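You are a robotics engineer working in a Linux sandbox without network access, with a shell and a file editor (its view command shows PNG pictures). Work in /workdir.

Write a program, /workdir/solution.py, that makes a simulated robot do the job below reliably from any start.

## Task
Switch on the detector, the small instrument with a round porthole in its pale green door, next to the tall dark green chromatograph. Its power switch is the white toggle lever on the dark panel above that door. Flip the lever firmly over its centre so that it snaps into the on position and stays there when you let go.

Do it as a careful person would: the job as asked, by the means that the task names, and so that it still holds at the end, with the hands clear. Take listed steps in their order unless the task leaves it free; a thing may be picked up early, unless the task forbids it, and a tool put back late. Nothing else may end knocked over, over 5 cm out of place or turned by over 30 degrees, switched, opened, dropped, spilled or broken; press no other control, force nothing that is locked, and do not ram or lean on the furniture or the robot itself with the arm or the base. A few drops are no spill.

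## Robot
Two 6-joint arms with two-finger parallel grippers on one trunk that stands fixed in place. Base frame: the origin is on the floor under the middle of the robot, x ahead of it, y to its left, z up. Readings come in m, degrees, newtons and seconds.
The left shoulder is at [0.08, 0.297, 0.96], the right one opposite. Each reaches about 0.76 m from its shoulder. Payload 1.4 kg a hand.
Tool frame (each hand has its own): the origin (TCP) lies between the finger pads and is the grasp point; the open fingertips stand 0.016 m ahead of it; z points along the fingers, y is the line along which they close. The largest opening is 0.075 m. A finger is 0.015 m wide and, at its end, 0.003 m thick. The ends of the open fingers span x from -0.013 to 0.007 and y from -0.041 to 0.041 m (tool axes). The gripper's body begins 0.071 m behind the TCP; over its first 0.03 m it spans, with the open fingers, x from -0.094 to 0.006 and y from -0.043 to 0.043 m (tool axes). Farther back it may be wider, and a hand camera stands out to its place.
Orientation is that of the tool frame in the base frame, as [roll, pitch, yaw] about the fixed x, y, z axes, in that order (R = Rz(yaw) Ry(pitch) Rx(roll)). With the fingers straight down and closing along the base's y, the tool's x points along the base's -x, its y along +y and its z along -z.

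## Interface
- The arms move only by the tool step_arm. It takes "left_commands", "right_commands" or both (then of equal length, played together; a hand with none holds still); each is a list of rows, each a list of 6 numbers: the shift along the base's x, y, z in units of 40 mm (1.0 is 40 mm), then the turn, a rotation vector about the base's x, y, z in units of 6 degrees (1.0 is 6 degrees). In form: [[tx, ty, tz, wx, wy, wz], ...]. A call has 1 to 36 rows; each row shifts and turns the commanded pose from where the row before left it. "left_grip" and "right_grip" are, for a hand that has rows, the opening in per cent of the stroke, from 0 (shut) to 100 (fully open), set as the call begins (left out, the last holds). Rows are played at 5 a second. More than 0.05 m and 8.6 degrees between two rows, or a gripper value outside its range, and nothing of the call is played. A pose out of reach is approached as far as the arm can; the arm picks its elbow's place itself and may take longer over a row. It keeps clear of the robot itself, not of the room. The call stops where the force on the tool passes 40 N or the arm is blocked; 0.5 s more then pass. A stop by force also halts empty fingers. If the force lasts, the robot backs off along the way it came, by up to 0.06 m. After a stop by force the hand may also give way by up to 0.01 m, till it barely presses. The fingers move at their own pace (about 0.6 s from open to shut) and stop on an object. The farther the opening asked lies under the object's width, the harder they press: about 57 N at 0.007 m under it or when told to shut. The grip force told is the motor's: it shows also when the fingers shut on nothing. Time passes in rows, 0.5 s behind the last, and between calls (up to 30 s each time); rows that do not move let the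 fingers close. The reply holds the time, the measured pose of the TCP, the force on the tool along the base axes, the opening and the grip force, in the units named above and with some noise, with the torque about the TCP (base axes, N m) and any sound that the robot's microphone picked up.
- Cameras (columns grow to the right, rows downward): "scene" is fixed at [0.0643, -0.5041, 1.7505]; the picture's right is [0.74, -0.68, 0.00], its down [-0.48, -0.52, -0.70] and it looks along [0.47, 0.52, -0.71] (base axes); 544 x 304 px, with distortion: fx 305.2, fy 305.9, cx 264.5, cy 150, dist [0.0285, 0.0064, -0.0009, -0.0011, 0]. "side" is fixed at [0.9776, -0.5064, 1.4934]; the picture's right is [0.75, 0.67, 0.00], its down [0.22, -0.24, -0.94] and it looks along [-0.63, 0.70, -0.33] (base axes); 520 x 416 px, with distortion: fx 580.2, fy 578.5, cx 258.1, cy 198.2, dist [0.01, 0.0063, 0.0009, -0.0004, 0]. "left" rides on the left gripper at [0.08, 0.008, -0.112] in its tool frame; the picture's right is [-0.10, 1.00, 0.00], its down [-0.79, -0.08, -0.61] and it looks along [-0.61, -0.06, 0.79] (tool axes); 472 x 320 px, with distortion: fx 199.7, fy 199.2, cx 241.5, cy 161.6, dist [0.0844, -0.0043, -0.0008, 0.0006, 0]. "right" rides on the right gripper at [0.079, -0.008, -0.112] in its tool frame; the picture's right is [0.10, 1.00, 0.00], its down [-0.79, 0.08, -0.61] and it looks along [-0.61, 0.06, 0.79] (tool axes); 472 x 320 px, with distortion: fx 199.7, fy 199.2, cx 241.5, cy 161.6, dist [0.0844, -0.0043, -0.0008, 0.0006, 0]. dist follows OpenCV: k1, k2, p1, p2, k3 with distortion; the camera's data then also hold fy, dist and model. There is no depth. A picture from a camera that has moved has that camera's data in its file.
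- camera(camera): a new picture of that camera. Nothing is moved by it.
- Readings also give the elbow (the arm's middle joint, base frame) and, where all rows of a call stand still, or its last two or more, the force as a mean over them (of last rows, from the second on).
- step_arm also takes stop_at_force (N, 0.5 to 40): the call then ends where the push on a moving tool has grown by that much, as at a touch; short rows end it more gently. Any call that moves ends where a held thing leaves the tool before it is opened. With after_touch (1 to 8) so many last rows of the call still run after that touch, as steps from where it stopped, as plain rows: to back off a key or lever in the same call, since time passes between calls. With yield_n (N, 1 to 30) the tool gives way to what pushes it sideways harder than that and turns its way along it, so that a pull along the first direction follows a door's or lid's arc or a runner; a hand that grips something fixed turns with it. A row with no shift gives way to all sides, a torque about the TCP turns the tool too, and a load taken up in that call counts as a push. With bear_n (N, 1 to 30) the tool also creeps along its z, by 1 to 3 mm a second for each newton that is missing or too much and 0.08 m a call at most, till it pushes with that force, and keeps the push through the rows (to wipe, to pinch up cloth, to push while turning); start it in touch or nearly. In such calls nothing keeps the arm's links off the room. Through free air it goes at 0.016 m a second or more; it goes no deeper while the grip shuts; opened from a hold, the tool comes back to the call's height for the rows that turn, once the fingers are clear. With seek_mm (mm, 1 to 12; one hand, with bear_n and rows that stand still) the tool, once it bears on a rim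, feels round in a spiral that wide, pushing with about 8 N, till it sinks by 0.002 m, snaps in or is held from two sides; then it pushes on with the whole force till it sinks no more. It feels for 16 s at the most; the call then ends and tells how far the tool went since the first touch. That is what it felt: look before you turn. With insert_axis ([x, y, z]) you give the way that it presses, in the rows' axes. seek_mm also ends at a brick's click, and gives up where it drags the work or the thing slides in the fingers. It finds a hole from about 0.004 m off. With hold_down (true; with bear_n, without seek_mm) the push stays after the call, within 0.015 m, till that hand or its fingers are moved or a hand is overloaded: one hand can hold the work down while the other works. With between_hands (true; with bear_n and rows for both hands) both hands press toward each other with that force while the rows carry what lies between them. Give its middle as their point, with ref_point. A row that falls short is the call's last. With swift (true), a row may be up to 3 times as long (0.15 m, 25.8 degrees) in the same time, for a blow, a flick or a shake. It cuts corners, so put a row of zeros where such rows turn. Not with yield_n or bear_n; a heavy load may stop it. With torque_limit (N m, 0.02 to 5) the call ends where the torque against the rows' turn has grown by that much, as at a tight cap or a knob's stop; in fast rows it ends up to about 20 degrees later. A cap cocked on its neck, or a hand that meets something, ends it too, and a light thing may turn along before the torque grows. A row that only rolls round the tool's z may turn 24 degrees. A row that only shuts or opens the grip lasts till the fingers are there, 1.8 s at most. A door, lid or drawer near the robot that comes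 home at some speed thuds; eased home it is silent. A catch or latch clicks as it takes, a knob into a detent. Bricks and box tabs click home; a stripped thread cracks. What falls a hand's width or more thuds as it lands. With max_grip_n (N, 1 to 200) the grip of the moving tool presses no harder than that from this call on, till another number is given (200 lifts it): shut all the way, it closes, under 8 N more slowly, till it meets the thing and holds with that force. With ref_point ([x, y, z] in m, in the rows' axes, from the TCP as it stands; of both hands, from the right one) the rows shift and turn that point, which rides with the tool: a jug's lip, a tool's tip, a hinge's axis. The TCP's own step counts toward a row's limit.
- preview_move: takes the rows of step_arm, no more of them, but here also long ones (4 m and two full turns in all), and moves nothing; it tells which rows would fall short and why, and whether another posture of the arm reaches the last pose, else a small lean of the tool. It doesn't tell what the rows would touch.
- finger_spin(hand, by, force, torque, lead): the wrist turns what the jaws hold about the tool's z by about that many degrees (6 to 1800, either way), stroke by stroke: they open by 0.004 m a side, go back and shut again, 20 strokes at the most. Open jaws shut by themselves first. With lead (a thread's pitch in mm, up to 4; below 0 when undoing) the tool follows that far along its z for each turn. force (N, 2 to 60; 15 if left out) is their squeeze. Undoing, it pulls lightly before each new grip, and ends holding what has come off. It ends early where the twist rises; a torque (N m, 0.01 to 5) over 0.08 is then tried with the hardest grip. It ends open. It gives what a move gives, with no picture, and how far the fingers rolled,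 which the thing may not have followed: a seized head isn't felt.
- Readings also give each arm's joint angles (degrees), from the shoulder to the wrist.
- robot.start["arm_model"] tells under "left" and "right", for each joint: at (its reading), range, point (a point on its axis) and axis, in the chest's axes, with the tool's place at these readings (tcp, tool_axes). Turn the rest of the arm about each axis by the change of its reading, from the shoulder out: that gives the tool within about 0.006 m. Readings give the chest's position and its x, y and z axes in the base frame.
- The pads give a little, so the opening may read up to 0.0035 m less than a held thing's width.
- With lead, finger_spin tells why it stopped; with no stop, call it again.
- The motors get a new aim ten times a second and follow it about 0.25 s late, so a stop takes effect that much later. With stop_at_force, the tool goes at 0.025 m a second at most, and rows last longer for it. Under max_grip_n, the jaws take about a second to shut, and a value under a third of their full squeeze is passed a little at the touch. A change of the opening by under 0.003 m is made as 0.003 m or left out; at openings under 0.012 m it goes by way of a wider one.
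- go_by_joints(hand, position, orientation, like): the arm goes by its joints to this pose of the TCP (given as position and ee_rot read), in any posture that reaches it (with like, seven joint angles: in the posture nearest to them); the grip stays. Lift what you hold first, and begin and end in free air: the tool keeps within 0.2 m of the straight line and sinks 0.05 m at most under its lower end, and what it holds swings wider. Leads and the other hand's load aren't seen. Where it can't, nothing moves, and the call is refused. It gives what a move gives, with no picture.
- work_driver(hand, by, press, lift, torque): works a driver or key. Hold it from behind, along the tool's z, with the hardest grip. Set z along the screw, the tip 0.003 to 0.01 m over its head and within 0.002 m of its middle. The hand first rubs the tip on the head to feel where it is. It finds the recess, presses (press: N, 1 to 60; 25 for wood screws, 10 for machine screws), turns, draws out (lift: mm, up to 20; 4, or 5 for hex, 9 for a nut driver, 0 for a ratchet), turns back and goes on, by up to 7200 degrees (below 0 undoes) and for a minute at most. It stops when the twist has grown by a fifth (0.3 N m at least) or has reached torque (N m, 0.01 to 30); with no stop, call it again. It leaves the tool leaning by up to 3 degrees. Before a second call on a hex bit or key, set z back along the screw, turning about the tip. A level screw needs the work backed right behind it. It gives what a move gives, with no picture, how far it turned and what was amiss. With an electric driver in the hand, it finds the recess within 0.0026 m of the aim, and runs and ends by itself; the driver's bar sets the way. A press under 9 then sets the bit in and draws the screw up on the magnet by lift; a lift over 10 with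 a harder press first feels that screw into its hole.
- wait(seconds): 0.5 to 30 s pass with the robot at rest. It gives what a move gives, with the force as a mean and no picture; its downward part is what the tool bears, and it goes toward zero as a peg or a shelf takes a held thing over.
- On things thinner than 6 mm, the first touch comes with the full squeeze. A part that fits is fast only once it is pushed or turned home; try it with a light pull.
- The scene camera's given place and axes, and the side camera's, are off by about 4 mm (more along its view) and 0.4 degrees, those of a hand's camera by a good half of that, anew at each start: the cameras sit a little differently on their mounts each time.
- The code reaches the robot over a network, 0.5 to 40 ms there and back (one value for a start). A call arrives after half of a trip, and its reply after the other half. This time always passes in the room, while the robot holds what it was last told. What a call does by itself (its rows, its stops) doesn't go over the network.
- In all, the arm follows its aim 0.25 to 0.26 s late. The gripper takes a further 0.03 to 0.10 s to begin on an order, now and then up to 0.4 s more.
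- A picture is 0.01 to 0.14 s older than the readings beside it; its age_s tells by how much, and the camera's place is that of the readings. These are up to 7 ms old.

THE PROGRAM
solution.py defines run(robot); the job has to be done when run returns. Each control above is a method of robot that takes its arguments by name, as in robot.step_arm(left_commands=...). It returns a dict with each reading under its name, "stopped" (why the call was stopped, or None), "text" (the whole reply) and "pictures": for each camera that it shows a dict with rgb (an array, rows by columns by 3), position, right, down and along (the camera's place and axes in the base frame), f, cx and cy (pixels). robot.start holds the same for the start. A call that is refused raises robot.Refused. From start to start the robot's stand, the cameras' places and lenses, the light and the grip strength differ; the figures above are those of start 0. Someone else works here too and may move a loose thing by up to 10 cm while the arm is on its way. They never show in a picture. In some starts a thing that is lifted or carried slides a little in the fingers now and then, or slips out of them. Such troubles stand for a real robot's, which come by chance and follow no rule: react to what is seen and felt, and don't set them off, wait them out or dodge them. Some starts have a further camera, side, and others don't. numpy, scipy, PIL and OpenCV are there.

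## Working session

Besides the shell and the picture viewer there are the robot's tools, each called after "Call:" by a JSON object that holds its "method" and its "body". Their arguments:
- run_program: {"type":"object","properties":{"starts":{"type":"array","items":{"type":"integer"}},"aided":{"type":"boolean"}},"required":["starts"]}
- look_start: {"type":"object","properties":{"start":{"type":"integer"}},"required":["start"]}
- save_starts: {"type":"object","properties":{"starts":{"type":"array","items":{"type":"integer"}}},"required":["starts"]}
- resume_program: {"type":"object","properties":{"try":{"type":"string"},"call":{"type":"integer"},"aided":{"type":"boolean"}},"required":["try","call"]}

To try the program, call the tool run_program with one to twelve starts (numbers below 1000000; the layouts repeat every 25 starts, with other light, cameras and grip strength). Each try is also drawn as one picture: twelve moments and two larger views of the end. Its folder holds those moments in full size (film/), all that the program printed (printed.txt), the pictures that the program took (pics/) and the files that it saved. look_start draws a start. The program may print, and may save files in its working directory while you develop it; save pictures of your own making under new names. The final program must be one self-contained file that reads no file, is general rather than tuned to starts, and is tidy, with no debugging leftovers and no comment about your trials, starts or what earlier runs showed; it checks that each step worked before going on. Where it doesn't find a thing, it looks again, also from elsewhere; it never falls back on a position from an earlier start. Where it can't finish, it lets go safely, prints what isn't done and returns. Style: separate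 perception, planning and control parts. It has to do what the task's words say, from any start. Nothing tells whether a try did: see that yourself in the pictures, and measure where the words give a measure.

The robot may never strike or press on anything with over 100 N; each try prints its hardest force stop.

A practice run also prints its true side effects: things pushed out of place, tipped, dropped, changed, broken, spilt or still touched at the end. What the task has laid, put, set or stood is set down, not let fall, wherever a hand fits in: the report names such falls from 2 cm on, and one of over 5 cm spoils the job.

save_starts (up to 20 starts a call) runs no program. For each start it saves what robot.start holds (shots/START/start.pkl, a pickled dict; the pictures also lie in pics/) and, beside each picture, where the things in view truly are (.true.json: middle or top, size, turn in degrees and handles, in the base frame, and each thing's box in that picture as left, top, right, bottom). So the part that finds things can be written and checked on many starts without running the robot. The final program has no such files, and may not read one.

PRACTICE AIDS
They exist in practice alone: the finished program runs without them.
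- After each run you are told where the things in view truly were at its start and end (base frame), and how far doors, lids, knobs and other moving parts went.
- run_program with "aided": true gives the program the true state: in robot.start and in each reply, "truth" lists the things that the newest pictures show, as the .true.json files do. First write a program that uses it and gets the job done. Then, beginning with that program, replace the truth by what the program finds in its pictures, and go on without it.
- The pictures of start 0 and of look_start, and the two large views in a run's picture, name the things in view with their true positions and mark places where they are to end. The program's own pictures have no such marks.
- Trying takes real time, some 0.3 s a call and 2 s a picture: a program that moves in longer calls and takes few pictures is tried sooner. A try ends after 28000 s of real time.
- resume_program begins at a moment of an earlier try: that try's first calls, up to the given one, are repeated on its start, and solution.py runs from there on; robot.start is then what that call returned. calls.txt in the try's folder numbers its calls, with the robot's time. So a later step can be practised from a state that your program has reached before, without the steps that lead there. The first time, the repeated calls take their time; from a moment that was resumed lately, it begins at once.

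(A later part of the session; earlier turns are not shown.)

Call:
{"method": "run_program", "body": {"starts": [6,7,8,9,10]}}

```text
start 6: the program ran to its end; ended at 33 s after 25 calls; force stops 0; side effects: none; picture: runs/007_start6/film.png
truly, at the start (base frame, m): scattering detector power switch middle [0.691, 0.026, 1.181], turned to -0.0 degrees (shut 0.0, open 36.0); pump door middle [0.337, 0.387, 1.008], turned to 0.0 degrees (shut 0.0, open 110.0); autosampler door middle [0.353, 0.368, 1.256], turned to 0.0 degrees (shut 0.0, open 110.0); column oven door middle [0.53, 0.194, 1.225], turned to 0.0 degrees (shut 0.0, open 95.0); chromatograph drain hose middle [0.426, 0.175, 0.636]; detector drain hose middle [0.546, 0.127, 0.706]
truly, at the end (base frame, m): scattering detector power switch middle [0.691, 0.026, 1.189], turned to 36.0 degrees (shut 0.0, open 36.0); pump door middle [0.337, 0.387, 1.008], turned to 0.0 degrees (shut 0.0, open 110.0); autosampler door middle [0.353, 0.368, 1.256], turned to 0.0 degrees (shut 0.0, open 110.0); scattering detector heat key middle [0.782, -0.052, 1.18], slid to -0.0 (shut 0.0, open 0.002); column oven door middle [0.53, 0.194, 1.225], turned to 0.0 degrees (shut 0.0, open 95.0); scattering detector gas key middle [0.818, -0.087, 1.18], slid to -0.0 (shut 0.0, open 0.002); scattering detector door middle [0.784, -0.036, 0.985], turned to 0.0 degrees (shut 0.0, open 100.0); scattering detector zero key middle [0.853, -0.123, 1.18], slid to -0.0 (shut 0.0, open 0.002); chromatograph drain hose middle [0.426, 0.175, 0.636]; detector drain hose middle [0.546, 0.127, 0.706]
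truly, parts that move: scattering detector power switch turns from 0 (shut) to 36 (open) degrees: -0 at the start, -0 to 36 on the way, 36 at the end; pump door turns from 0 (shut) to 110 (open) degrees: 0 at the start, 0 to 0 on the way, 0 at the end; autosampler door turns from 0 (shut) to 110 (open) degrees: 0 at the start, 0 to 0 on the way, 0 at the end; column oven door turns from 0 (shut) to 95 (open) degrees: 0 at the start, 0 to 0 on the way, 0 at the end; scattering detector heat key slides from 0 (shut) to 2 (open) mm: -0 at the start, -0 to -0 on the way, -0 at the end; scattering detector door turns from 0 (shut) to 100 (open) degrees: 0 at the start, 0 to 0 on the way, 0 at the end; scattering detector gas key slides from 0 (shut) to 2 (open) mm: -0 at the start, -0 to -0 on the way, -0 at the end; scattering detector zero key slides from 0 (shut) to 2 (open) mm: -0 at the start, -0 to -0 on the way, -0 at the end

step [ 41.  -3. 215.] elbow 138.3 [2. 1. 2.]     fingers [-0.6  0.  -0.4] 0.65 search True
step [ 49. 157.  77.] elbow 131.9 [-4. -2. -2.]     fingers [-1.   0.2  0.9] 0.89   tip [ -7.8 -31.5 252.4] -18 0.77
step [102.  99.  14.] elbow 100.2 [-5. -4. -2.]     fingers [-0.9 -0.1  1. ] 0.99   tip [ -5.7 -11.4 108.5] -18 0.85
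step [46. 38. -8.] elbow 83.0 [-5. -3. -1.]     tip [ -1.8 -18.7  48.1] -16 0.82
step [ 8.  6. -5.] elbow 80.5 [-6. -4. -1.]     tip [  0.4 -25.7  38.4] -16 0.79
step [21. 22.  2.] elbow 68.7 [-10.  -6.  -2.]     tip [  0.9 -21.    9.1] -16 0.8
step [-6. -5. 22.] elbow 67.2 [-0. -0. -3.]     tip [  0.5 -22.1   8.9] -16 0.79
step [-6. -6. 22.] elbow 66.9 [-0.  0. -3.]     tip [ -0.6 -13.7  13. ] -14 0.82
step [-2. -3. 18.] elbow 66.1 [-0.  0. -3.]  click   tip [-0.7 -1.3 14.7] 18 0.77
step [  0.   0. -29.] elbow 71.4 [6. 3. 1.]     tip [-1.8 -3.3 18.5] 18 0.68
step [-29. -30.   0.] elbow 84.5 [6. 4. 1.]     tip [-3.7  0.4 60.5] 18 0.73
step [ 13.   5. -23.] elbow 84.5 [-8. -3. -2.]     tip [  1.  -13.9  54.6] 20 0.69
step [-134. -140.  -22.] elbow 132.5 [4. 2. 1.]  The detector is switched on.

start 7: the program ran to its end; ended at 33 s after 25 calls; force stops 0; side effects: hplc drain is still touched; picture: runs/007_start7/film.png
truly, at the start (base frame, m): scattering detector power switch middle [0.62, 0.097, 1.181], turned to -0.0 degrees (shut 0.0, open 36.0); detector drain hose middle [0.476, 0.197, 0.706]; chromatograph drain hose middle [0.359, 0.245, 0.633]; pump door middle [0.266, 0.458, 1.007], turned to 0.0 degrees (shut 0.0, open 110.0); instrument bench fourth drawer middle [0.558, 0.356, 0.692], slid to 0.0 (shut 0.0, open 0.38); column oven door middle [0.459, 0.264, 1.225], turned to -0.0 degrees (shut 0.0, open 95.0); autosampler door middle [0.283, 0.439, 1.256], turned to 0.0 degrees (shut 0.0, open 110.0)
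truly, at the end (base frame, m): scattering detector power switch middle [0.62, 0.097, 1.189], turned to 36.0 degrees (shut 0.0, open 36.0); detector drain hose middle [0.476, 0.197, 0.706]; chromatograph drain hose middle [0.355, 0.247, 0.633]; pump door middle [0.266, 0.458, 1.007], turned to 0.0 degrees (shut 0.0, open 110.0); scattering detector heat key middle [0.712, 0.019, 1.18], slid to -0.0 (shut 0.0, open 0.002); scattering detector gas key middle [0.747, -0.017, 1.18], slid to -0.0 (shut 0.0, open 0.002); instrument bench fourth drawer middle [0.558, 0.356, 0.692], slid to 0.0 (shut 0.0, open 0.38); scattering detector door middle [0.713, 0.035, 0.985], turned to 0.0 degrees (shut 0.0, open 100.0); scattering detector zero key middle [0.782, -0.052, 1.18], slid to -0.0 (shut 0.0, open 0.002); column oven door middle [0.459, 0.264, 1.225], turned to -0.0 degrees (shut 0.0, open 95.0); autosampler door middle [0.283, 0.439, 1.256], turned to 0.0 degrees (shut 0.0, open 110.0)
truly, parts that move: scattering detector power switch turns from 0 (shut) to 36 (open) degrees: -0 at the start, -0 to 36 on the way, 36 at the end; pump door turns from 0 (shut) to 110 (open) degrees: 0 at the start, 0 to 0 on the way, 0 at the end; instrument bench fourth drawer slides from 0 (shut) to 380 (open) mm: 0 at the start, 0 to 0 on the way, 0 at the end; column oven door turns from 0 (shut) to 95 (open) degrees: -0 at the start, -0 to -0 on the way, -0 at the end; autosampler door turns from 0 (shut) to 110 (open) degrees: 0 at the start, 0 to 0 on the way, 0 at the end; scattering detector gas key slides from 0 (shut) to 2 (open) mm: -0 at the start, -0 to -0 on the way, -0 at the end; scattering detector heat key slides from 0 (shut) to 2 (open) mm: -0 at the start, -0 to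 -0 on the way, -0 at the end; scattering detector zero key slides from 0 (shut) to 2 (open) mm: -0 at the start, -0 to -0 on the way, -0 at the end

step [ 42.   3. 215.] elbow 138.3 [1. 1. 0.]     fingers [ 26.5  -1.9 -40.2] 0.28 search True
step [ -3. 231.  63.] elbow 135.3 [-3. -3. -1.]     fingers [-2.9  1.6  6.7] 0.78   tip [ -3.4 -35.7 249.7] -20 0.86
step [101.  97.  14.] elbow 102.9 [-4. -4. -2.]     fingers [-2.5  1.7  6.7] 0.99   tip [-1.000e-01 -1.350e+01  1.041e+02] -18 0.87
step [39. 38. -9.] elbow 87.3 [-5. -5. -1.]     tip [  0.  -20.6  48.8] -16 0.84
step [ 8.  8. -3.] elbow 84.5 [-6. -5. -2.]     tip [  0.1 -24.7  38.3] -16 0.81
step [21. 22.  1.] elbow 72.6 [-6. -6. -1.]     tip [  0.9 -23.3   7.9] -16 0.79
step [-7. -6. 22.] elbow 72.2 [ 1.  0. -3.]     tip [ -0.5 -23.2   9.3] -16 0.82
step [-5. -6. 22.] elbow 72.0 [ 2.  2. -3.]     tip [ -1.2 -13.4  13.5] -14 0.86
step [-2. -3. 17.] elbow 71.1 [-0. -0. -5.]  click   tip [-1.3 -1.6 15.6] 20 0.76
step [  0.   0. -28.] elbow 76.0 [6. 5. 1.]     tip [-1.7 -2.7 19.9] 20 0.7
step [-29. -28.   0.] elbow 88.6 [6. 5. 1.]     tip [-4.2 -1.7 60.6] 22 0.74
step [ 11.   5. -22.] elbow 88.7 [-5. -3. -0.]     tip [  0.7 -13.5  55.5] 22 0.72
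step [-138. -136.  -18.] elbow 137.1 [ 2.  2. -0.]  The detector is switched on.

start 8: the program ran to its end; ended at 36 s after 27 calls; force stops 0; side effects: none; picture: runs/007_start8/film.png
truly, at the start (base frame, m): scattering detector power switch middle [0.656, 0.062, 1.181], turned to -0.0 degrees (shut 0.0, open 36.0); pump door middle [0.301, 0.422, 1.008], turned to -0.0 degrees (shut 0.0, open 110.0); chromatograph drain hose middle [0.391, 0.211, 0.636]; detector drain hose middle [0.511, 0.162, 0.706]; chromatograph power switch middle [0.213, 0.504, 0.885], turned to 36.0 degrees (shut 0.0, open 36.0); instrument bench fourth drawer middle [0.593, 0.32, 0.692], slid to 0.0 (shut 0.0, open 0.38); column oven door middle [0.495, 0.229, 1.225], turned to 0.0 degrees (shut 0.0, open 95.0); instrument bench third drawer middle [0.282, 0.632, 0.692], slid to 0.0 (shut 0.0, open 0.38); autosampler door middle [0.318, 0.404, 1.256], turned to 0.0 degrees (shut 0.0, open 110.0)
truly, at the end (base frame, m): scattering detector power switch middle [0.656, 0.062, 1.189], turned to 36.0 degrees (shut 0.0, open 36.0); pump door middle [0.301, 0.422, 1.008], turned to -0.0 degrees (shut 0.0, open 110.0); chromatograph drain hose middle [0.391, 0.211, 0.636]; detector drain hose middle [0.511, 0.162, 0.706]; chromatograph power switch middle [0.213, 0.504, 0.885], turned to 36.0 degrees (shut 0.0, open 36.0); scattering detector heat key middle [0.747, -0.017, 1.18], slid to -0.0 (shut 0.0, open 0.002); scattering detector gas key middle [0.782, -0.052, 1.18], slid to -0.0 (shut 0.0, open 0.002); scattering detector door middle [0.748, -0.001, 0.985], turned to 0.0 degrees (shut 0.0, open 100.0); instrument bench fourth drawer middle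 [0.593, 0.32, 0.692], slid to 0.0 (shut 0.0, open 0.38); scattering detector zero key middle [0.818, -0.087, 1.18], slid to -0.0 (shut 0.0, open 0.002); column oven door middle [0.495, 0.229, 1.225], turned to 0.0 degrees (shut 0.0, open 95.0); instrument bench third drawer middle [0.282, 0.632, 0.692], slid to 0.0 (shut 0.0, open 0.38); autosampler door middle [0.318, 0.404, 1.256], turned to 0.0 degrees (shut 0.0, open 110.0)
truly, parts that move: scattering detector power switch turns from 0 (shut) to 36 (open) degrees: -0 at the start, -0 to 36 on the way, 36 at the end; pump door turns from 0 (shut) to 110 (open) degrees: -0 at the start, -0 to -0 on the way, -0 at the end; chromatograph power switch turns from 0 (shut) to 36 (open) degrees: 36 at the start, 36 to 36 on the way, 36 at the end; instrument bench fourth drawer slides from 0 (shut) to 380 (open) mm: 0 at the start, 0 to 0 on the way, 0 at the end; column oven door turns from 0 (shut) to 95 (open) degrees: 0 at the start, 0 to 0 on the way, 0 at the end; instrument bench third drawer slides from 0 (shut) to 380 (open) mm: 0 at the start, 0 to 0 on the way, 0 at the end; autosampler door turns from 0 (shut) to 110 (open) degrees: 0 at the start, 0 to 0 on the way, 0 at the end; scattering detector heat key slides from 0 (shut) to 2 (open) mm: -0 at the start, -0 to -0 on the way, -0 at the end

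step [ 43.  -0. 216.] elbow 138.1 [2. 1. 1.]     fingers [ 6.7  1.1 -5.4] 0.55 search True
step [ 44. 182.  59.] elbow 132.3 [-3. -2. -0.]     fingers [ 0.2 -0.3  0.5] 0.88   tip [  6.6 -30.8 248.5] -20 0.84
step [97. 99.  6.] elbow 100.6 [-5. -4. -2.]     fingers [ 0.4 -0.   0.4] 0.98   tip [  6.3 -15.3 110.7] -18 0.86
step [40. 46. -8.] elbow 82.9 [-7. -5. -2.]     tip [  2.4 -23.2  48.9] -16 0.83
step [ 6.  9. -1.] elbow 79.4 [-6. -5. -2.]     tip [  1.7 -24.3  38.4] -16 0.82
step [21. 22.  0.] elbow 66.8 [-6. -5. -2.]     tip [  1.1 -24.2   6.8] -16 0.78
step [-8. -6. 22.] elbow 66.8 [ 3.  2. -2.]     tip [ -0.4 -19.8  10.6] -16 0.82
step [-4. -5. 22.] elbow 66.3 [ 0.  0. -3.]     tip [ -1.4 -13.4  14.6] -14 0.83
step [-1. -3. 17.] elbow 65.6 [ 0. -0. -4.]     tip [ -1.2 -13.2  14.7] -14 0.84
step [-1. -2. 17.] elbow 64.8 [-1.  0. -3.]  click   tip [-1.4 -1.4 15. ] 18 0.77
step [  0.   0. -43.] elbow 72.6 [4. 3. 1.]     tip [-2.7  0.9 21.5] 18 0.72
step [-28. -26.   0.] elbow 83.4 [6. 5. 1.]     tip [-5.6  3.6 59.7] 20 0.73
step [ 11.   3. -27.] elbow 83.8 [-2. -0.  2.]     tip [-0.6 -9.3 55.8] 20 0.71
step [-141. -134.  -16.] elbow 133.9 [4. 3. 1.]  The detector is switched on.

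start 9: the program ran to its end; ended at 33 s after 25 calls; force stops 0; side effects: none; picture: runs/007_start9/film.png
truly, at the start (base frame, m): scattering detector power switch middle [0.691, 0.026, 1.181], turned to -0.0 degrees (shut 0.0, open 36.0); pump door middle [0.337, 0.387, 1.008], turned to 0.0 degrees (shut 0.0, open 110.0); autosampler door middle [0.353, 0.368, 1.256], turned to 0.0 degrees (shut 0.0, open 110.0); column oven door middle [0.53, 0.194, 1.225], turned to 0.0 degrees (shut 0.0, open 95.0); chromatograph drain hose middle [0.426, 0.175, 0.636]; detector drain hose middle [0.546, 0.127, 0.706]
truly, at the end (base frame, m): scattering detector power switch middle [0.691, 0.026, 1.189], turned to 36.0 degrees (shut 0.0, open 36.0); pump door middle [0.337, 0.387, 1.008], turned to 0.0 degrees (shut 0.0, open 110.0); autosampler door middle [0.353, 0.368, 1.256], turned to 0.0 degrees (shut 0.0, open 110.0); scattering detector heat key middle [0.782, -0.052, 1.18], slid to -0.0 (shut 0.0, open 0.002); column oven door middle [0.53, 0.194, 1.225], turned to 0.0 degrees (shut 0.0, open 95.0); scattering detector gas key middle [0.818, -0.087, 1.18], slid to -0.0 (shut 0.0, open 0.002); scattering detector door middle [0.784, -0.036, 0.985], turned to 0.0 degrees (shut 0.0, open 100.0); scattering detector zero key middle [0.853, -0.123, 1.18], slid to -0.0 (shut 0.0, open 0.002); chromatograph drain hose middle [0.426, 0.175, 0.636]; detector drain hose middle [0.546, 0.127, 0.706]
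truly, parts that move: scattering detector power switch turns from 0 (shut) to 36 (open) degrees: -0 at the start, -0 to 36 on the way, 36 at the end; pump door turns from 0 (shut) to 110 (open) degrees: 0 at the start, 0 to 0 on the way, 0 at the end; autosampler door turns from 0 (shut) to 110 (open) degrees: 0 at the start, 0 to 0 on the way, 0 at the end; column oven door turns from 0 (shut) to 95 (open) degrees: 0 at the start, 0 to 0 on the way, 0 at the end; scattering detector heat key slides from 0 (shut) to 2 (open) mm: -0 at the start, -0 to -0 on the way, -0 at the end; scattering detector gas key slides from 0 (shut) to 2 (open) mm: -0 at the start, -0 to -0 on the way, -0 at the end; scattering detector zero key slides from 0 (shut) to 2 (open) mm: -0 at the start, -0 to -0 on the way, -0 at the end; scattering detector door turns from 0 (shut) to 100 (open) degrees: 0 at the start, 0 to 0 on the way, 0 at the end

step [ 43.  -3. 216.] elbow 138.2 [3. 1. 3.]     fingers [ 16.3   1.9 -15.5] 0.4 search True
step [ 79. 140.  53.] elbow 128.8 [-4. -2. -1.]     fingers [-0.1 -2.3 -2.2] 0.91   tip [  7.  -30.  255.6] -16 0.75
step [100. 106.   3.] elbow 96.1 [-5. -4. -1.]     fingers [ 0.  -1.9 -2.3] 0.99   tip [ -0.3 -18.4 110.4] -16 0.84
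step [43. 42. -6.] elbow 77.2 [-7. -4. -2.]     tip [  2.5 -22.2  50.7] -16 0.82
step [ 7. 11. -2.] elbow 72.1 [-5. -3. -1.]     tip [  0.1 -22.3  37.2] -16 0.81
step [21. 20. -2.] elbow 59.9 [-9. -5. -2.]     tip [  2.5 -25.8   9.1] -16 0.8
step [-7. -4. 22.] elbow 58.8 [ 4.  2. -1.]     tip [  0.9 -24.1   9. ] -16 0.79
step [-6. -5. 22.] elbow 58.7 [ 4.  2. -2.]     tip [ -0.9 -13.4  13.4] -14 0.82
step [-2. -3. 17.] elbow 58.4 [ 1.  0. -3.]  click   tip [-2.  -0.5 17.6] 18 0.76
step [  0.   0. -25.] elbow 63.9 [8. 4. 2.]     tip [-4.  -0.9 20.7] 18 0.73
step [-28. -27.   0.] elbow 77.4 [6. 4. 1.]     tip [-7.9 -1.9 57. ] 18 0.73
step [ 10.  -0. -22.] elbow 77.6 [-2. -1.  2.]     tip [-1.1 -1.9 58. ] 20 0.72
step [-138. -134.  -19.] elbow 128.2 [ 4.  2. -0.]  The detector is switched on.

start 10: the program ran to its end; ended at 34 s after 25 calls; force stops 0; side effects: none; picture: runs/007_start10/film.png
truly, at the start (base frame, m): scattering detector power switch middle [0.62, 0.097, 1.181], turned to -0.0 degrees (shut 0.0, open 36.0); pump door middle [0.266, 0.458, 1.008], turned to 0.0 degrees (shut 0.0, open 110.0); column oven door middle [0.459, 0.264, 1.225], turned to 0.0 degrees (shut 0.0, open 95.0); autosampler door middle [0.283, 0.439, 1.256], turned to 0.0 degrees (shut 0.0, open 110.0); detector drain hose middle [0.476, 0.197, 0.706]; chromatograph drain hose middle [0.356, 0.246, 0.636]; instrument bench fourth drawer middle [0.558, 0.356, 0.692], slid to 0.0 (shut 0.0, open 0.38)
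truly, at the end (base frame, m): scattering detector power switch middle [0.62, 0.097, 1.189], turned to 36.0 degrees (shut 0.0, open 36.0); pump door middle [0.266, 0.458, 1.008], turned to 0.0 degrees (shut 0.0, open 110.0); column oven door middle [0.459, 0.264, 1.225], turned to 0.0 degrees (shut 0.0, open 95.0); scattering detector heat key middle [0.712, 0.019, 1.18], slid to -0.0 (shut 0.0, open 0.002); autosampler door middle [0.283, 0.439, 1.256], turned to 0.0 degrees (shut 0.0, open 110.0); scattering detector gas key middle [0.747, -0.017, 1.18], slid to -0.0 (shut 0.0, open 0.002); scattering detector door middle [0.713, 0.035, 0.985], turned to 0.0 degrees (shut 0.0, open 100.0); scattering detector zero key middle [0.782, -0.052, 1.18], slid to -0.0 (shut 0.0, open 0.002); detector drain hose middle [0.476, 0.197, 0.706]; chromatograph drain hose middle [0.356, 0.246, 0.636]; instrument bench fourth drawer middle [0.558, 0.356, 0.692], slid to 0.0 (shut 0.0, open 0.38)
truly, parts that move: scattering detector power switch turns from 0 (shut) to 36 (open) degrees: -0 at the start, -0 to 36 on the way, 36 at the end; pump door turns from 0 (shut) to 110 (open) degrees: 0 at the start, 0 to 0 on the way, 0 at the end; column oven door turns from 0 (shut) to 95 (open) degrees: 0 at the start, 0 to 0 on the way, 0 at the end; autosampler door turns from 0 (shut) to 110 (open) degrees: 0 at the start, 0 to 0 on the way, 0 at the end; instrument bench fourth drawer slides from 0 (shut) to 380 (open) mm: 0 at the start, 0 to 0 on the way, 0 at the end; scattering detector gas key slides from 0 (shut) to 2 (open) mm: -0 at the start, -0 to -0 on the way, -0 at the end; scattering detector heat key slides from 0 (shut) to 2 (open) mm: -0 at the start, -0 to -0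 on the way, -0 at the end; scattering detector zero key slides from 0 (shut) to 2 (open) mm: -0 at the start, -0 to -0 on the way, -0 at the end

step [ 41.   1. 216.] elbow 138.4 [2. 1. 0.]     fingers [-0.4 -0.1  0.9] 0.53 search True
step [ -7. 225.  57.] elbow 138.2 [-2. -3. -1.]     fingers [ 1.  -0.6 -1.2] 0.9   tip [ -3.3 -44.  246.8] -16 0.68
step [99. 94. 23.] elbow 104.9 [-4. -4. -1.]     fingers [ 0.9 -0.7 -1.2] 0.99   tip [  4.7 -13.  111.4] -16 0.82
step [42. 46. -9.] elbow 87.5 [-5. -5. -2.]     tip [  0.7 -19.9  50.5] -16 0.81
step [ 9.  9. -4.] elbow 83.9 [-6. -5. -1.]     tip [  1.5 -23.5  37.6] -16 0.8
step [20. 22. -0.] elbow 73.2 [-7. -6. -2.]     tip [  1.8 -24.7   9.1] -16 0.77
step [-7. -4. 22.] elbow 72.3 [ 1. -0. -3.]     tip [  0.1 -24.    9.7] -16 0.78
step [-5. -5. 22.] elbow 71.9 [ 1. -0. -4.]     tip [ -0.8 -13.5  13.6] -14 0.82
step [-2. -3. 17.] elbow 70.9 [-1. -0. -4.]  click   tip [-1.3 -0.9 15.8] 18 0.75
step [  0.   0. -26.] elbow 75.6 [5. 5. 1.]     tip [-2.9 -2.2 19.6] 18 0.67
step [-29. -28.   0.] elbow 88.1 [5. 4. 0.]     tip [-6.9 -0.3 59.2] 20 0.71
step [ 13.   1. -23.] elbow 88.6 [-1.  1.  2.]     tip [-1.7 -5.  57.3] 18 0.7
step [-137. -135.  -25.] elbow 137.6 [2. 3. 1.]  The detector is switched on.
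```

```bash
cd /workdir; cat solution.py; ls runs runs/007_start7
```

```text
"""Switch on the detector: lift its toggle lever with the shut fingers of the right hand.

The arm's readings can be off by more than the lever's size, so the fingertip is steered by the
hand's camera, against a model of the detector's front that is fitted anew to every picture.
"""
from dataclasses import dataclass

import cv2
import numpy as np
from scipy.ndimage import map_coordinates
from scipy.optimize import least_squares
from scipy.signal import correlate
from scipy.spatial.transform import Rotation

UP = np.array([0.0, 0.0, 1.0])

# The shape of the detector's front, in metres from the lever's pivot: x to the right, y up and
# z out of the panel. Boxes are (left, bottom, right, top).
CASING = (-0.053, -0.065, 0.273, 0.106)
PANEL = (-0.0426, -0.0432, 0.263, 0.0964)
DISPLAY = (0.100, 0.0424, 0.240, 0.0764)
DISPLAY_RISE = 0.0024
KEYS = [(x - 0.018, -0.014, x + 0.018, 0.004) for x in (0.12, 0.17, 0.22)]
LOGO = (-0.024, 0.063, 0.036, 0.076)
PLATE = (-0.011, -0.0173, 0.011, 0.0167)
DOOR = (-0.053, -0.325, 0.273, -0.065)
PORTHOLE = (0.110, -0.1753, 0.074)  # x, y, radius
LEVER = (0.012, 0.007, 0.024)  # width, thickness, length

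# The shape of the shut gripper in the tool frame: its tip, and one half of its outline as the
# hand's camera sees it, from the tip backward.
FINGERTIP = np.array([0.0, 0.0, 0.016])
FINGER_OUTLINE = [(0.0051, 0.0016, 0.016), (0.0036, 0.0068, -0.0098), (0.0043, 0.0232, -0.0506),
                  (0.0088, 0.0230, -0.0600)]
BODY_OUTLINE = [(0.004, 0.027, -0.070), (0.004, 0.042, -0.072), (-0.010, 0.046, -0.110)]


class Unfinished(Exception):
    """A step did not work; the message tells which."""


@dataclass
class Pose:
    """A frame: its axes as the columns of a matrix, and its origin."""
    axes: np.ndarray
    origin: np.ndarray

    def to_base(self, points):
        return np.asarray(points) @ self.axes.T + self.origin

    def to_local(self, points):
        return (np.asarray(points) - self.origin) @ self.axes

    def moved(self, shift, turn=(0, 0, 0)):
        """This frame shifted along and turned (radians) about its own axes."""
        return Pose(self.axes @ Rotation.from_rotvec(turn).as_matrix(), self.to_base(shift))


# ------------------------------------------------------------------------ perception: models

CELL = 0.003  # grain of the front's painted pattern, m


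def corners(box, rise=0.0):
    left, bottom, right, top = box
    return np.array([[left, bottom, rise], [right, bottom, rise], [right, top, rise], [left, top, rise]])


def mirrored(half):
    """An outline of the gripper from one half of it, anticlockwise as its camera sees it."""
    return np.array(half[::-1] + [(x, -y, z) for x, y, z in half])


def path_edges(path, spacing):
    """Rows of (point, direction) along a path that has the brighter side on its right."""
    edges = []
    for start, end in zip(path[:-1], path[1:]):
        length = np.linalg.norm(end - start)
        count = max(int(length / spacing), 1)
        edges += [(start + (end - start) * (i + 0.5) / count, (end - start) / length) for i in range(count)]
    return np.array(edges)


def front_edges():
    """The edges of the panel, the switch's plate, the display and the porthole."""
    x, y, radius = PORTHOLE
    angles = np.linspace(0, 2 * np.pi, 61)
    ring = np.c_[x + radius * np.cos(angles), y + radius * np.sin(angles), 0 * angles]
    loop = [0, 1, 2, 3, 0]
    return np.vstack([path_edges(corners(PANEL)[loop], 0.004),
                      path_edges(corners(PLATE)[loop], 0.003),
                      path_edges(corners(DISPLAY, DISPLAY_RISE)[loop[::-1]], 0.006),
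                      path_edges(ring, 0.006)])


def front_grid(margin=0):
    """A grid of points over the front and so many cells around it."""
    columns, rows = round((CASING[2] - CASING[0]) / CELL), round((CASING[3] - DOOR[1]) / CELL)
    x, y = np.meshgrid(CASING[0] + CELL * np.arange(0.5 - margin, columns + margin),
                       DOOR[1] + CELL * np.arange(0.5 - margin, rows + margin))
    return np.stack([x, y, np.zeros_like(x)], -1)


def front_pattern():
    """The front's pattern of light and dark on that grid."""
    x, y, _ = np.moveaxis(front_grid(), -1, 0)
    shade = np.zeros(x.shape)
    parts = [(CASING, 0.72), (DOOR, 0.55), (PANEL, 0.26), (DISPLAY, 0.66), (LOGO, 0.45)]
    for (left, bottom, right, top), value in parts + [(key, 0.7) for key in KEYS]:
        shade[(x >= left) & (x <= right) & (y >= bottom) & (y <= top)] = value
    shade[np.hypot(x - PORTHOLE[0], y - PORTHOLE[1]) < PORTHOLE[2]] = 0.26
    return cv2.GaussianBlur(shade, (0, 0), 0.8)


FINGER_EDGES = path_edges(mirrored(FINGER_OUTLINE), 0.001)
FRONT_EDGES = front_edges()
FRONT_PATTERN = front_pattern()


# ---------------------------------------------------------------------- perception: pictures

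class View:
    """A picture in grey, with its camera and a mask of the pixels that may be used."""

    def __init__(self, picture):
        axes = np.array([picture[name] for name in ("right", "down", "along")], float).T
        self.pose = Pose(axes, np.array(picture["position"], float))
        self.matrix = np.array([[picture["f"], 0, picture["cx"]],
                                [0, picture.get("fy", picture["f"]), picture["cy"]],
                                [0, 0, 1]], float)
        self.dist = np.array(picture.get("dist", np.zeros(5)), float)
        grey = cv2.cvtColor(np.ascontiguousarray(picture["rgb"]), cv2.COLOR_RGB2GRAY)
        self.grey = cv2.GaussianBlur(grey.astype(np.float32), (0, 0), 0.7)
        self.clear = np.zeros(grey.shape, np.uint8)
        self.clear[2:-2, 2:-2] = 1

    def project(self, points):
        local = self.pose.to_local(points)
        x, y = np.moveaxis(local[..., :2] / np.maximum(local[..., 2:], 1e-3), -1, 0)
        k1, k2, p1, p2, k3 = self.dist
        r2 = np.minimum(x * x + y * y, 4.0)
        radial = 1 + r2 * (k1 + r2 * (k2 + r2 * k3))
        bent = np.stack([x * radial + 2 * p1 * x * y + p2 * (r2 + 2 * x * x),
                         y * radial + 2 * p2 * x * y + p1 * (r2 + 2 * y * y)], -1)
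        return bent * np.diag(self.matrix)[:2] + self.matrix[:2, 2]

    def brightness(self, pixels):
        return map_coordinates(self.grey, [pixels[..., 1], pixels[..., 0]], order=1, mode="nearest")

    def shows(self, pixels):
        return map_coordinates(self.clear, [pixels[..., 1], pixels[..., 0]], order=0) > 0

    def hide_gripper(self, tool):
        outline = self.project(tool.to_base(mirrored(FINGER_OUTLINE + BODY_OUTLINE)))
        polygon = [np.int32(outline.round())]
        cv2.fillPoly(self.clear, polygon, 0)
        cv2.polylines(self.clear, polygon, True, 0, thickness=4)


def match_edges(view, edges, pose, reach):
    """Seek each edge of a model within reach pixels: (its points, pixels found, directions sought)."""
    points, ways = edges[:, 0], edges[:, 1]
    pixels = view.project(pose.to_base(points))
    along = view.project(pose.to_base(points + 0.001 * ways)) - pixels
    along /= np.maximum(np.linalg.norm(along, axis=1, keepdims=True), 1e-9)
    across = np.c_[-along[:, 1], along[:, 0]]
    offsets = np.arange(-reach - 1, reach + 1.01, 0.5)
    lines = pixels[:, None] + offsets[:, None] * across[:, None]
    profile = sum(view.brightness(lines + step * along[:, None]) for step in (-1, 0, 1)) / 3
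    slope = (profile[:, 2:] - profile[:, :-2]) * view.shows(lines[:, 1:-1])
    offsets = offsets[1:-1]
    best = 1 + np.argmax((slope * np.exp(-0.5 * (offsets / reach) ** 2))[:, 1:-1], axis=1)
    before, peak, after = (slope[np.arange(len(slope)), best + k] for k in (-1, 0, 1))
    fraction = np.clip(0.5 * (after - before) / np.maximum(2 * peak - before - after, 1e-6), -1, 1)
    found = pixels + (offsets[best] + 0.5 * fraction)[:, None] * across
    good = (peak > 2) & view.shows(pixels) & view.shows(found + across) & view.shows(found - across)
    return points[good], found[good], across[good]


def fit_edges(view, edges, pose, reaches, play):
    """Fit a model to the picture from a guess: (pose, share of its edges in view that agree).

    play tells how far the guess may be off, in metres and in radians.
    """
    play = np.repeat(play, 3)
    for reach in reaches:
        points, found, across = match_edges(view, edges, pose, reach)
        if len(points) < 40:
            return pose, 0.0

        def misfit(step):
            pixels = view.project(pose.moved(step[:3], step[3:]).to_base(points))
            return np.r_[np.sum((pixels - found) * across, axis=1), step / play]

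        fit = least_squares(misfit, np.zeros(6), loss="cauchy", f_scale=reach / 5, x_scale=play, max_nfev=30)
        pose = pose.moved(fit.x[:3], fit.x[3:])
    in_view = view.shows(view.project(pose.to_base(edges[:, 0]))).sum()
    return pose, np.sum(np.abs(fit.fun[:-6]) < 0.8) / max(in_view, 1)


def match_pattern(view, front, margin=0):
    """Slide the front in its plane to where the picture is most like it: (pose, correlation)."""
    pixels = view.project(front.to_base(front_grid(margin)))
    seen = view.shows(pixels).astype(float)
    grey, pattern = view.brightness(pixels) * seen, FRONT_PATTERN
    ones = np.ones_like(pattern)
    pairs = (seen, ones), (grey, ones), (grey ** 2, ones), (seen, pattern), (seen, pattern ** 2), (grey, pattern)
    n, g, gg, p, pp, gp = (correlate(a, b, "valid", "fft") for a, b in pairs)
    n = np.maximum(n, 1)
    score = (gp - g * p / n) / np.sqrt(np.maximum((gg - g * g / n) * (pp - p * p / n), 1e-3))
    score[n < max(0.08 * pattern.size, 0.5 * n.max())] = 0
    row, column = np.unravel_index(np.argmax(score), score.shape)
    return front.moved([(column - margin) * CELL, (row - margin) * CELL, 0]), score[row, column]


def upright(front, degrees):
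    return front.axes[:, 1] @ UP > np.cos(np.radians(degrees))


def confirmed_front(view, guesses):
    """The first guess that, once fitted, stands upright and has the front's edges and pattern."""
    for guess in guesses:
        front, share = fit_edges(view, FRONT_EDGES, guess, (8, 5, 3, 2), (0.03, 0.1))
        if share > 0.7 and upright(front, 18) and match_pattern(view, front)[1] > 0.65:
            return front
    return None


def dark_quadrilaterals(view):
    """Four-cornered dark patches with something bright in them, anticlockwise as seen."""
    for level in np.geomspace(20, 190, 18):
        dark = np.uint8((view.grey < level) & (view.clear > 0))
        contours, tree = cv2.findContours(dark, cv2.RETR_CCOMP, cv2.CHAIN_APPROX_SIMPLE)
        for i, contour in enumerate(contours):
            area, (_, _, hole, parent) = cv2.contourArea(contour), tree[0, i]
            if area < 400 or parent >= 0 or hole < 0:
                continue
            hull = cv2.convexHull(contour)
            quad = cv2.approxPolyDP(hull, 0.03 * cv2.arcLength(hull, True), True)
            if len(quad) == 4 and area > 0.8 * cv2.contourArea(hull):
                yield np.float64(quad[::-1] if cv2.contourArea(quad, True) > 0 else quad)


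def find_front(view):
    """Search the whole picture for the detector's front; None if it is not there."""
    guesses = []
    for quad in dark_quadrilaterals(view):
        for first in range(4):
            _, turns, shifts, _ = cv2.solvePnPGeneric(corners(PANEL), np.roll(quad, first, axis=0),
                                                      view.matrix, view.dist, flags=cv2.SOLVEPNP_IPPE)
            for turn, shift in zip(turns, shifts):
                guess = Pose(view.pose.axes @ cv2.Rodrigues(turn)[0], view.pose.to_base(shift.ravel()))
                if np.isfinite(shift).all() and upright(guess, 25):
                    guesses.append(match_pattern(view, guess))
    guesses.sort(key=lambda guess: -guess[1])
    return confirmed_front(view, [guess for guess, score in guesses[:6] if score > 0.3])


def track_front(view, last):
    """The front near where it was last seen, or else anywhere in the picture; None if not seen."""
    return confirmed_front(view, [match_pattern(view, last, 25)[0], last]) or find_front(view)


def finger_offset(view, tool):
    """Where the shut fingers are seen from their reading, in tool axes; None unless seen sharply."""
    seen, share = fit_edges(view, FINGER_EDGES, tool, (16, 10, 6, 4, 2), (0.01, 0.0002))
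    offset = tool.to_local(seen.origin)
    print("   fingers", np.round(offset * 1000, 1), round(share, 2), end="")  # DEBUG
    return offset if share > 0.95 and np.linalg.norm(offset) < 0.012 else None


def lever_angle(view, front):
    """How far the white lever points above level, in degrees; None if it is not made out."""
    width, thickness, length = LEVER
    section = (-width / 2, -thickness / 2, width / 2, thickness / 2)
    block = np.vstack([corners(section), corners(section, length)])
    angles = np.arange(-30, 31, 2)
    shapes = np.zeros((len(angles),) + view.grey.shape, np.uint8)
    for shape, angle in zip(shapes, angles):
        pixels = view.project(front.moved([0, 0, 0], [-np.radians(angle), 0, 0]).to_base(block))
        cv2.fillConvexPoly(shape, cv2.convexHull(np.int32(pixels * 16)), 1, shift=4)
    around = (cv2.dilate(shapes.max(axis=0), np.ones((5, 5), np.uint8)) & view.clear) > 0
    if around.sum() < 40:
        return None
    grey, shapes = view.grey[around], shapes[:, around].astype(float)
    grey = np.minimum(grey, np.percentile(grey, 80))  # lit and shaded faces count alike
    grey, shapes = grey - grey.mean(), shapes - shapes.mean(axis=1, keepdims=True)
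    scores = shapes @ grey / (np.linalg.norm(shapes, axis=1) * np.linalg.norm(grey) + 1e-9)
    lever_angle.score = scores.max()  # DEBUG
    return int(angles[np.argmax(scores)]) if scores.max() > 0.5 else None


# ---------------------------------------------------------------------------------- planning

LOOKOUT = np.array([0.44, -0.30, 1.10])  # free air before the right shoulder
WORK_YAW, WORK_PITCH = -7, 5  # the fingers' lean from the panel's inward normal, degrees
ON_ANGLE = 12  # a lever this far above level has snapped over, degrees

# Places of the fingertip in the front's frame.
WELL_CLEAR = np.array([0.0, -0.024, 0.25])
NEAR_BY = np.array([0.0, -0.024, 0.11])
LEVER_VIEWS = np.array([[0.0, -0.024, 0.05], [-0.02, -0.04, 0.07], [0.02, -0.01, 0.09]])
BEFORE_LEVER = np.array([0.0, -0.024, 0.038])
UNDER_LEVER = np.array([0.0, -0.024, 0.008])
LIFT_AIM = np.array([0.0, 0.004, 0.017])
TRY_DEPTHS = (0.0, -0.002, 0.002)  # added to the last two places' z, try by try

FRICTION_LAG = 0.010  # so far the hand stays under a rising command without pressing, m


def sideways_axes(yaw, pitch):
    """Tool axes with the fingers at this heading and rise, one above the other, the camera right."""
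    turn = Rotation.from_euler("ZY", [yaw, -pitch], degrees=True).as_matrix()
    return np.column_stack([-turn[:, 1], -turn[:, 2], turn[:, 0]])


def search_poses():
    """Poses from which the hand's camera sweeps the room ahead, at two heights of view."""
    sweeps = (-15, (20, 40, 0, -20, -40)), (15, (-30, -10, 10, 30, 50))
    return [Pose(sideways_axes(yaw, pitch), LOOKOUT) for pitch, yaws in sweeps for yaw in yaws]


def work_pose(front, tip):
    """The tool's pose that faces the panel with the fingertip at this place of the front's frame."""
    facing = np.column_stack([-front.axes[:, 2], -front.axes[:, 0], front.axes[:, 1]])
    axes = facing @ sideways_axes(WORK_YAW, WORK_PITCH)
    return Pose(axes, front.to_base(tip) - axes @ FINGERTIP)


def level_axes(front):
    """The front's axes set truly upright, free of the tilt that the wrist's readings give it."""
    right = np.cross(UP, front.axes[:, 2])
    right /= np.linalg.norm(right)
    return np.column_stack([right, UP, np.cross(right, UP)])


def lift_stroke(tip, aim):
    """The next push on the lever. It draws outward too, along the arc, lest the finger wedge."""
    stroke = aim - tip
    stroke[1] = np.clip(stroke[1], 0.012, 0.022)
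    return stroke


def turn_between(start, end):
    """The rotation vector, in degrees about the base's axes, from one pose to another."""
    return Rotation.from_matrix(end.axes @ start.axes.T).as_rotvec(degrees=True)


def straight_rows(shift, turn, stride):
    """Equal rows for step_arm that add up to a shift (m) and a turn (degrees)."""
    count = int(np.ceil(max(np.linalg.norm(shift) / stride, np.linalg.norm(turn) / 6, 1)))
    return [(np.r_[shift / 0.04, turn / 6] / count).tolist()] * count


# ----------------------------------------------------------------------------------- control

GUARD_FORCE = 20  # N, ends a move near the panel


class Hand:
    """The right arm with its fingers shut, and its camera."""

    def __init__(self, robot):
        self.robot = robot
        self.reading = robot.start
        self.offset = None  # of the fingers from their reading, as the camera on its mount sees them

    @property
    def tool(self):
        axes = Rotation.from_euler("xyz", self.reading["right_ee_rot"], degrees=True).as_matrix()
        read = Pose(axes, np.array(self.reading["right_position"], float))
        return read if self.offset is None else read.moved(self.offset)

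    def step(self, shift, turn, guarded=False):
        """Shift and turn the command, then settle. Returns why the move was stopped, or None."""
        rows = straight_rows(shift, turn, 0.004 if guarded else 0.02)
        options = {"stop_at_force": GUARD_FORCE} if guarded else {}
        for first in range(0, len(rows), 34):
            try:
                self.reading = self.robot.step_arm(right_commands=rows[first:first + 34] + [[0.0] * 6] * 2,
                                                   right_grip=0, **options)
            except self.robot.Refused as refusal:
                raise Unfinished(f"a move was refused ({refusal})") from refusal
            r = self.reading  # DEBUG
            print("\nstep", np.round(np.array(shift) * 1000), "elbow", r["right_joint angles"][3], np.round(r.get("right_mean force", 0)), r["stopped"] or "", "click" * ("click" in r["text"]), end="")  # DEBUG
            if self.reading["stopped"]:
                break
        return self.reading["stopped"]

    def go(self, pose):
        """Travel through free air to a pose."""
        stopped = self.step(pose.origin - self.tool.origin, turn_between(self.tool, pose))
        if stopped:
            raise Unfinished(f"the arm was stopped on its way ({stopped})")
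        if np.linalg.norm(pose.origin - self.tool.origin) > 0.04:
            raise Unfinished("the arm fell short of its place")

    def view(self):
        """A new picture. The first one that shows the fingers sharply also gives their offset."""
        view = View(self.robot.camera(camera="right")["pictures"]["right"])
        if self.offset is None:
            self.offset = finger_offset(view, self.tool)
        view.hide_gripper(self.tool)
        return view


class SwitchJob:
    """The steps of the job. Each raises Unfinished where it has not worked."""

    def __init__(self, robot):
        self.robot = robot
        self.hand = Hand(robot)
        self.front = None

    @property
    def tip(self):
        """The fingertip in the front's frame."""
        return self.front.to_local(self.hand.tool.to_base(FINGERTIP))

    def search_views(self):
        for pose in search_poses():
            self.hand.go(pose)
            yield self.hand.view()
            for name in ("scene", "side"):
                if name in self.robot.start["pictures"]:
                    yield View(self.robot.camera(camera=name)["pictures"][name])

    def locate(self):
        """Find the detector's front with any camera."""
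        self.front = None
        for view in self.search_views():
            self.front = find_front(view)
            print(" search", self.front is not None, end="")  # DEBUG
            if self.front:
                return
        raise Unfinished("the detector was not found")

    def look(self):
        """Measure the front anew from the hand. Returns the lever's angle, or None."""
        for _ in range(2):
            view = self.hand.view()
            front = track_front(view, self.front)
            if front:
                self.front = front
                print("   tip", np.round(self.tip * 1000, 1), lever_angle(view, front), round(lever_angle.score, 2), end="")  # DEBUG
                return lever_angle(view, front)
        raise Unfinished("the detector's panel was lost from sight")

    def go(self, place):
        self.hand.go(work_pose(self.front, place))

    def nudge(self, shift):
        """A guarded move along the front's axes that keeps the fingers facing the panel."""
        turn = turn_between(self.hand.tool, work_pose(self.front, self.tip))
        return self.hand.step(level_axes(self.front) @ shift, turn, guarded=True)

    def steer(self, place, tolerance):
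        """Bring the fingertip to a place by sight."""
        for _ in range(6):
            stopped = self.nudge(place - self.tip)
            self.look()
            if np.all(np.abs(place - self.tip) < tolerance):
                return
            if stopped:
                break
        raise Unfinished("the fingertip could not be brought under the lever")

    def approach(self):
        for place in (WELL_CLEAR, NEAR_BY):
            self.go(place)
            self.look()

    def lever_is_on(self):
        """Look at the untouched lever, from one place after another till it is made out."""
        for place in LEVER_VIEWS:
            self.go(place)
            angle = self.look()
            if angle is not None:
                return angle > ON_ANGLE
        raise Unfinished("the lever could not be made out")

    def lift(self, aim):
        """Push the lever up till it is over or the finger is off it, then take the push away.

        The arm is soft, so the command has to rise well above the finger to give the force.
        """
        asked_height = self.hand.tool.origin[2]
        try:
            for _ in range(5):
                stroke = lift_stroke(self.tip, aim)
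                if self.nudge(stroke):
                    break
                asked_height += stroke[1]
                angle = self.look()
                snapped = angle is not None and angle > ON_ANGLE
                if snapped or self.tip[1] > aim[1] or self.tip[2] > LEVER[2]:
                    break
        finally:
            strain = asked_height - self.hand.tool.origin[2] - FRICTION_LAG
            if strain > 0:
                self.nudge([0, -strain, 0])

    def back_out(self):
        """Draw the fingers straight out from the panel, past the lever's end."""
        for _ in range(3):
            if self.tip[2] > BEFORE_LEVER[2]:
                return
            self.nudge([0, 0, LEVER_VIEWS[0, 2] + 0.01 - self.tip[2]])
        raise Unfinished("the fingers could not be drawn back from the panel")

    def switch_on(self, depth):
        """One try at the whole job."""
        self.locate()
        self.approach()
        if self.lever_is_on():
            return
        self.steer(BEFORE_LEVER, [0.003, 0.003, 0.005])
        self.steer(UNDER_LEVER + [0, 0, depth], [0.003, 0.005, 0.0025])
        self.lift(LIFT_AIM + [0, 0, depth])
        self.look()  # DEBUG
        self.back_out()
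        self.look()  # DEBUG
        if not self.lever_is_on():
            raise Unfinished("the lever did not stay in the on position")

    def withdraw(self):
        """Take the hand well clear of the detector. Returns whether that worked."""
        try:
            if self.front and self.tip[2] < WELL_CLEAR[2]:
                self.back_out()
                self.go(WELL_CLEAR)
        except Unfinished as trouble:
            print(f"The hand is not clear: {trouble}.")
            return False
        return True


def run(robot):
    job = SwitchJob(robot)
    for depth in TRY_DEPTHS:
        try:
            job.switch_on(depth)
        except Unfinished as trouble:
            print(f"Setback: {trouble}.")
            if not job.withdraw():
                break
        else:
            job.withdraw()
            print("The detector is switched on.")
            return
    print("Not done: the detector's lever was not seen in the on position.")
runs:
003_start0
004_start0
005_start0
006_start1
006_start2
006_start3
006_start4
006_start5
006_start6
007_start10
007_start6
007_start7
007_start8
007_start9

runs/007_start7:
calls.txt
film
film.png
pics
printed.txt
solution.py
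```

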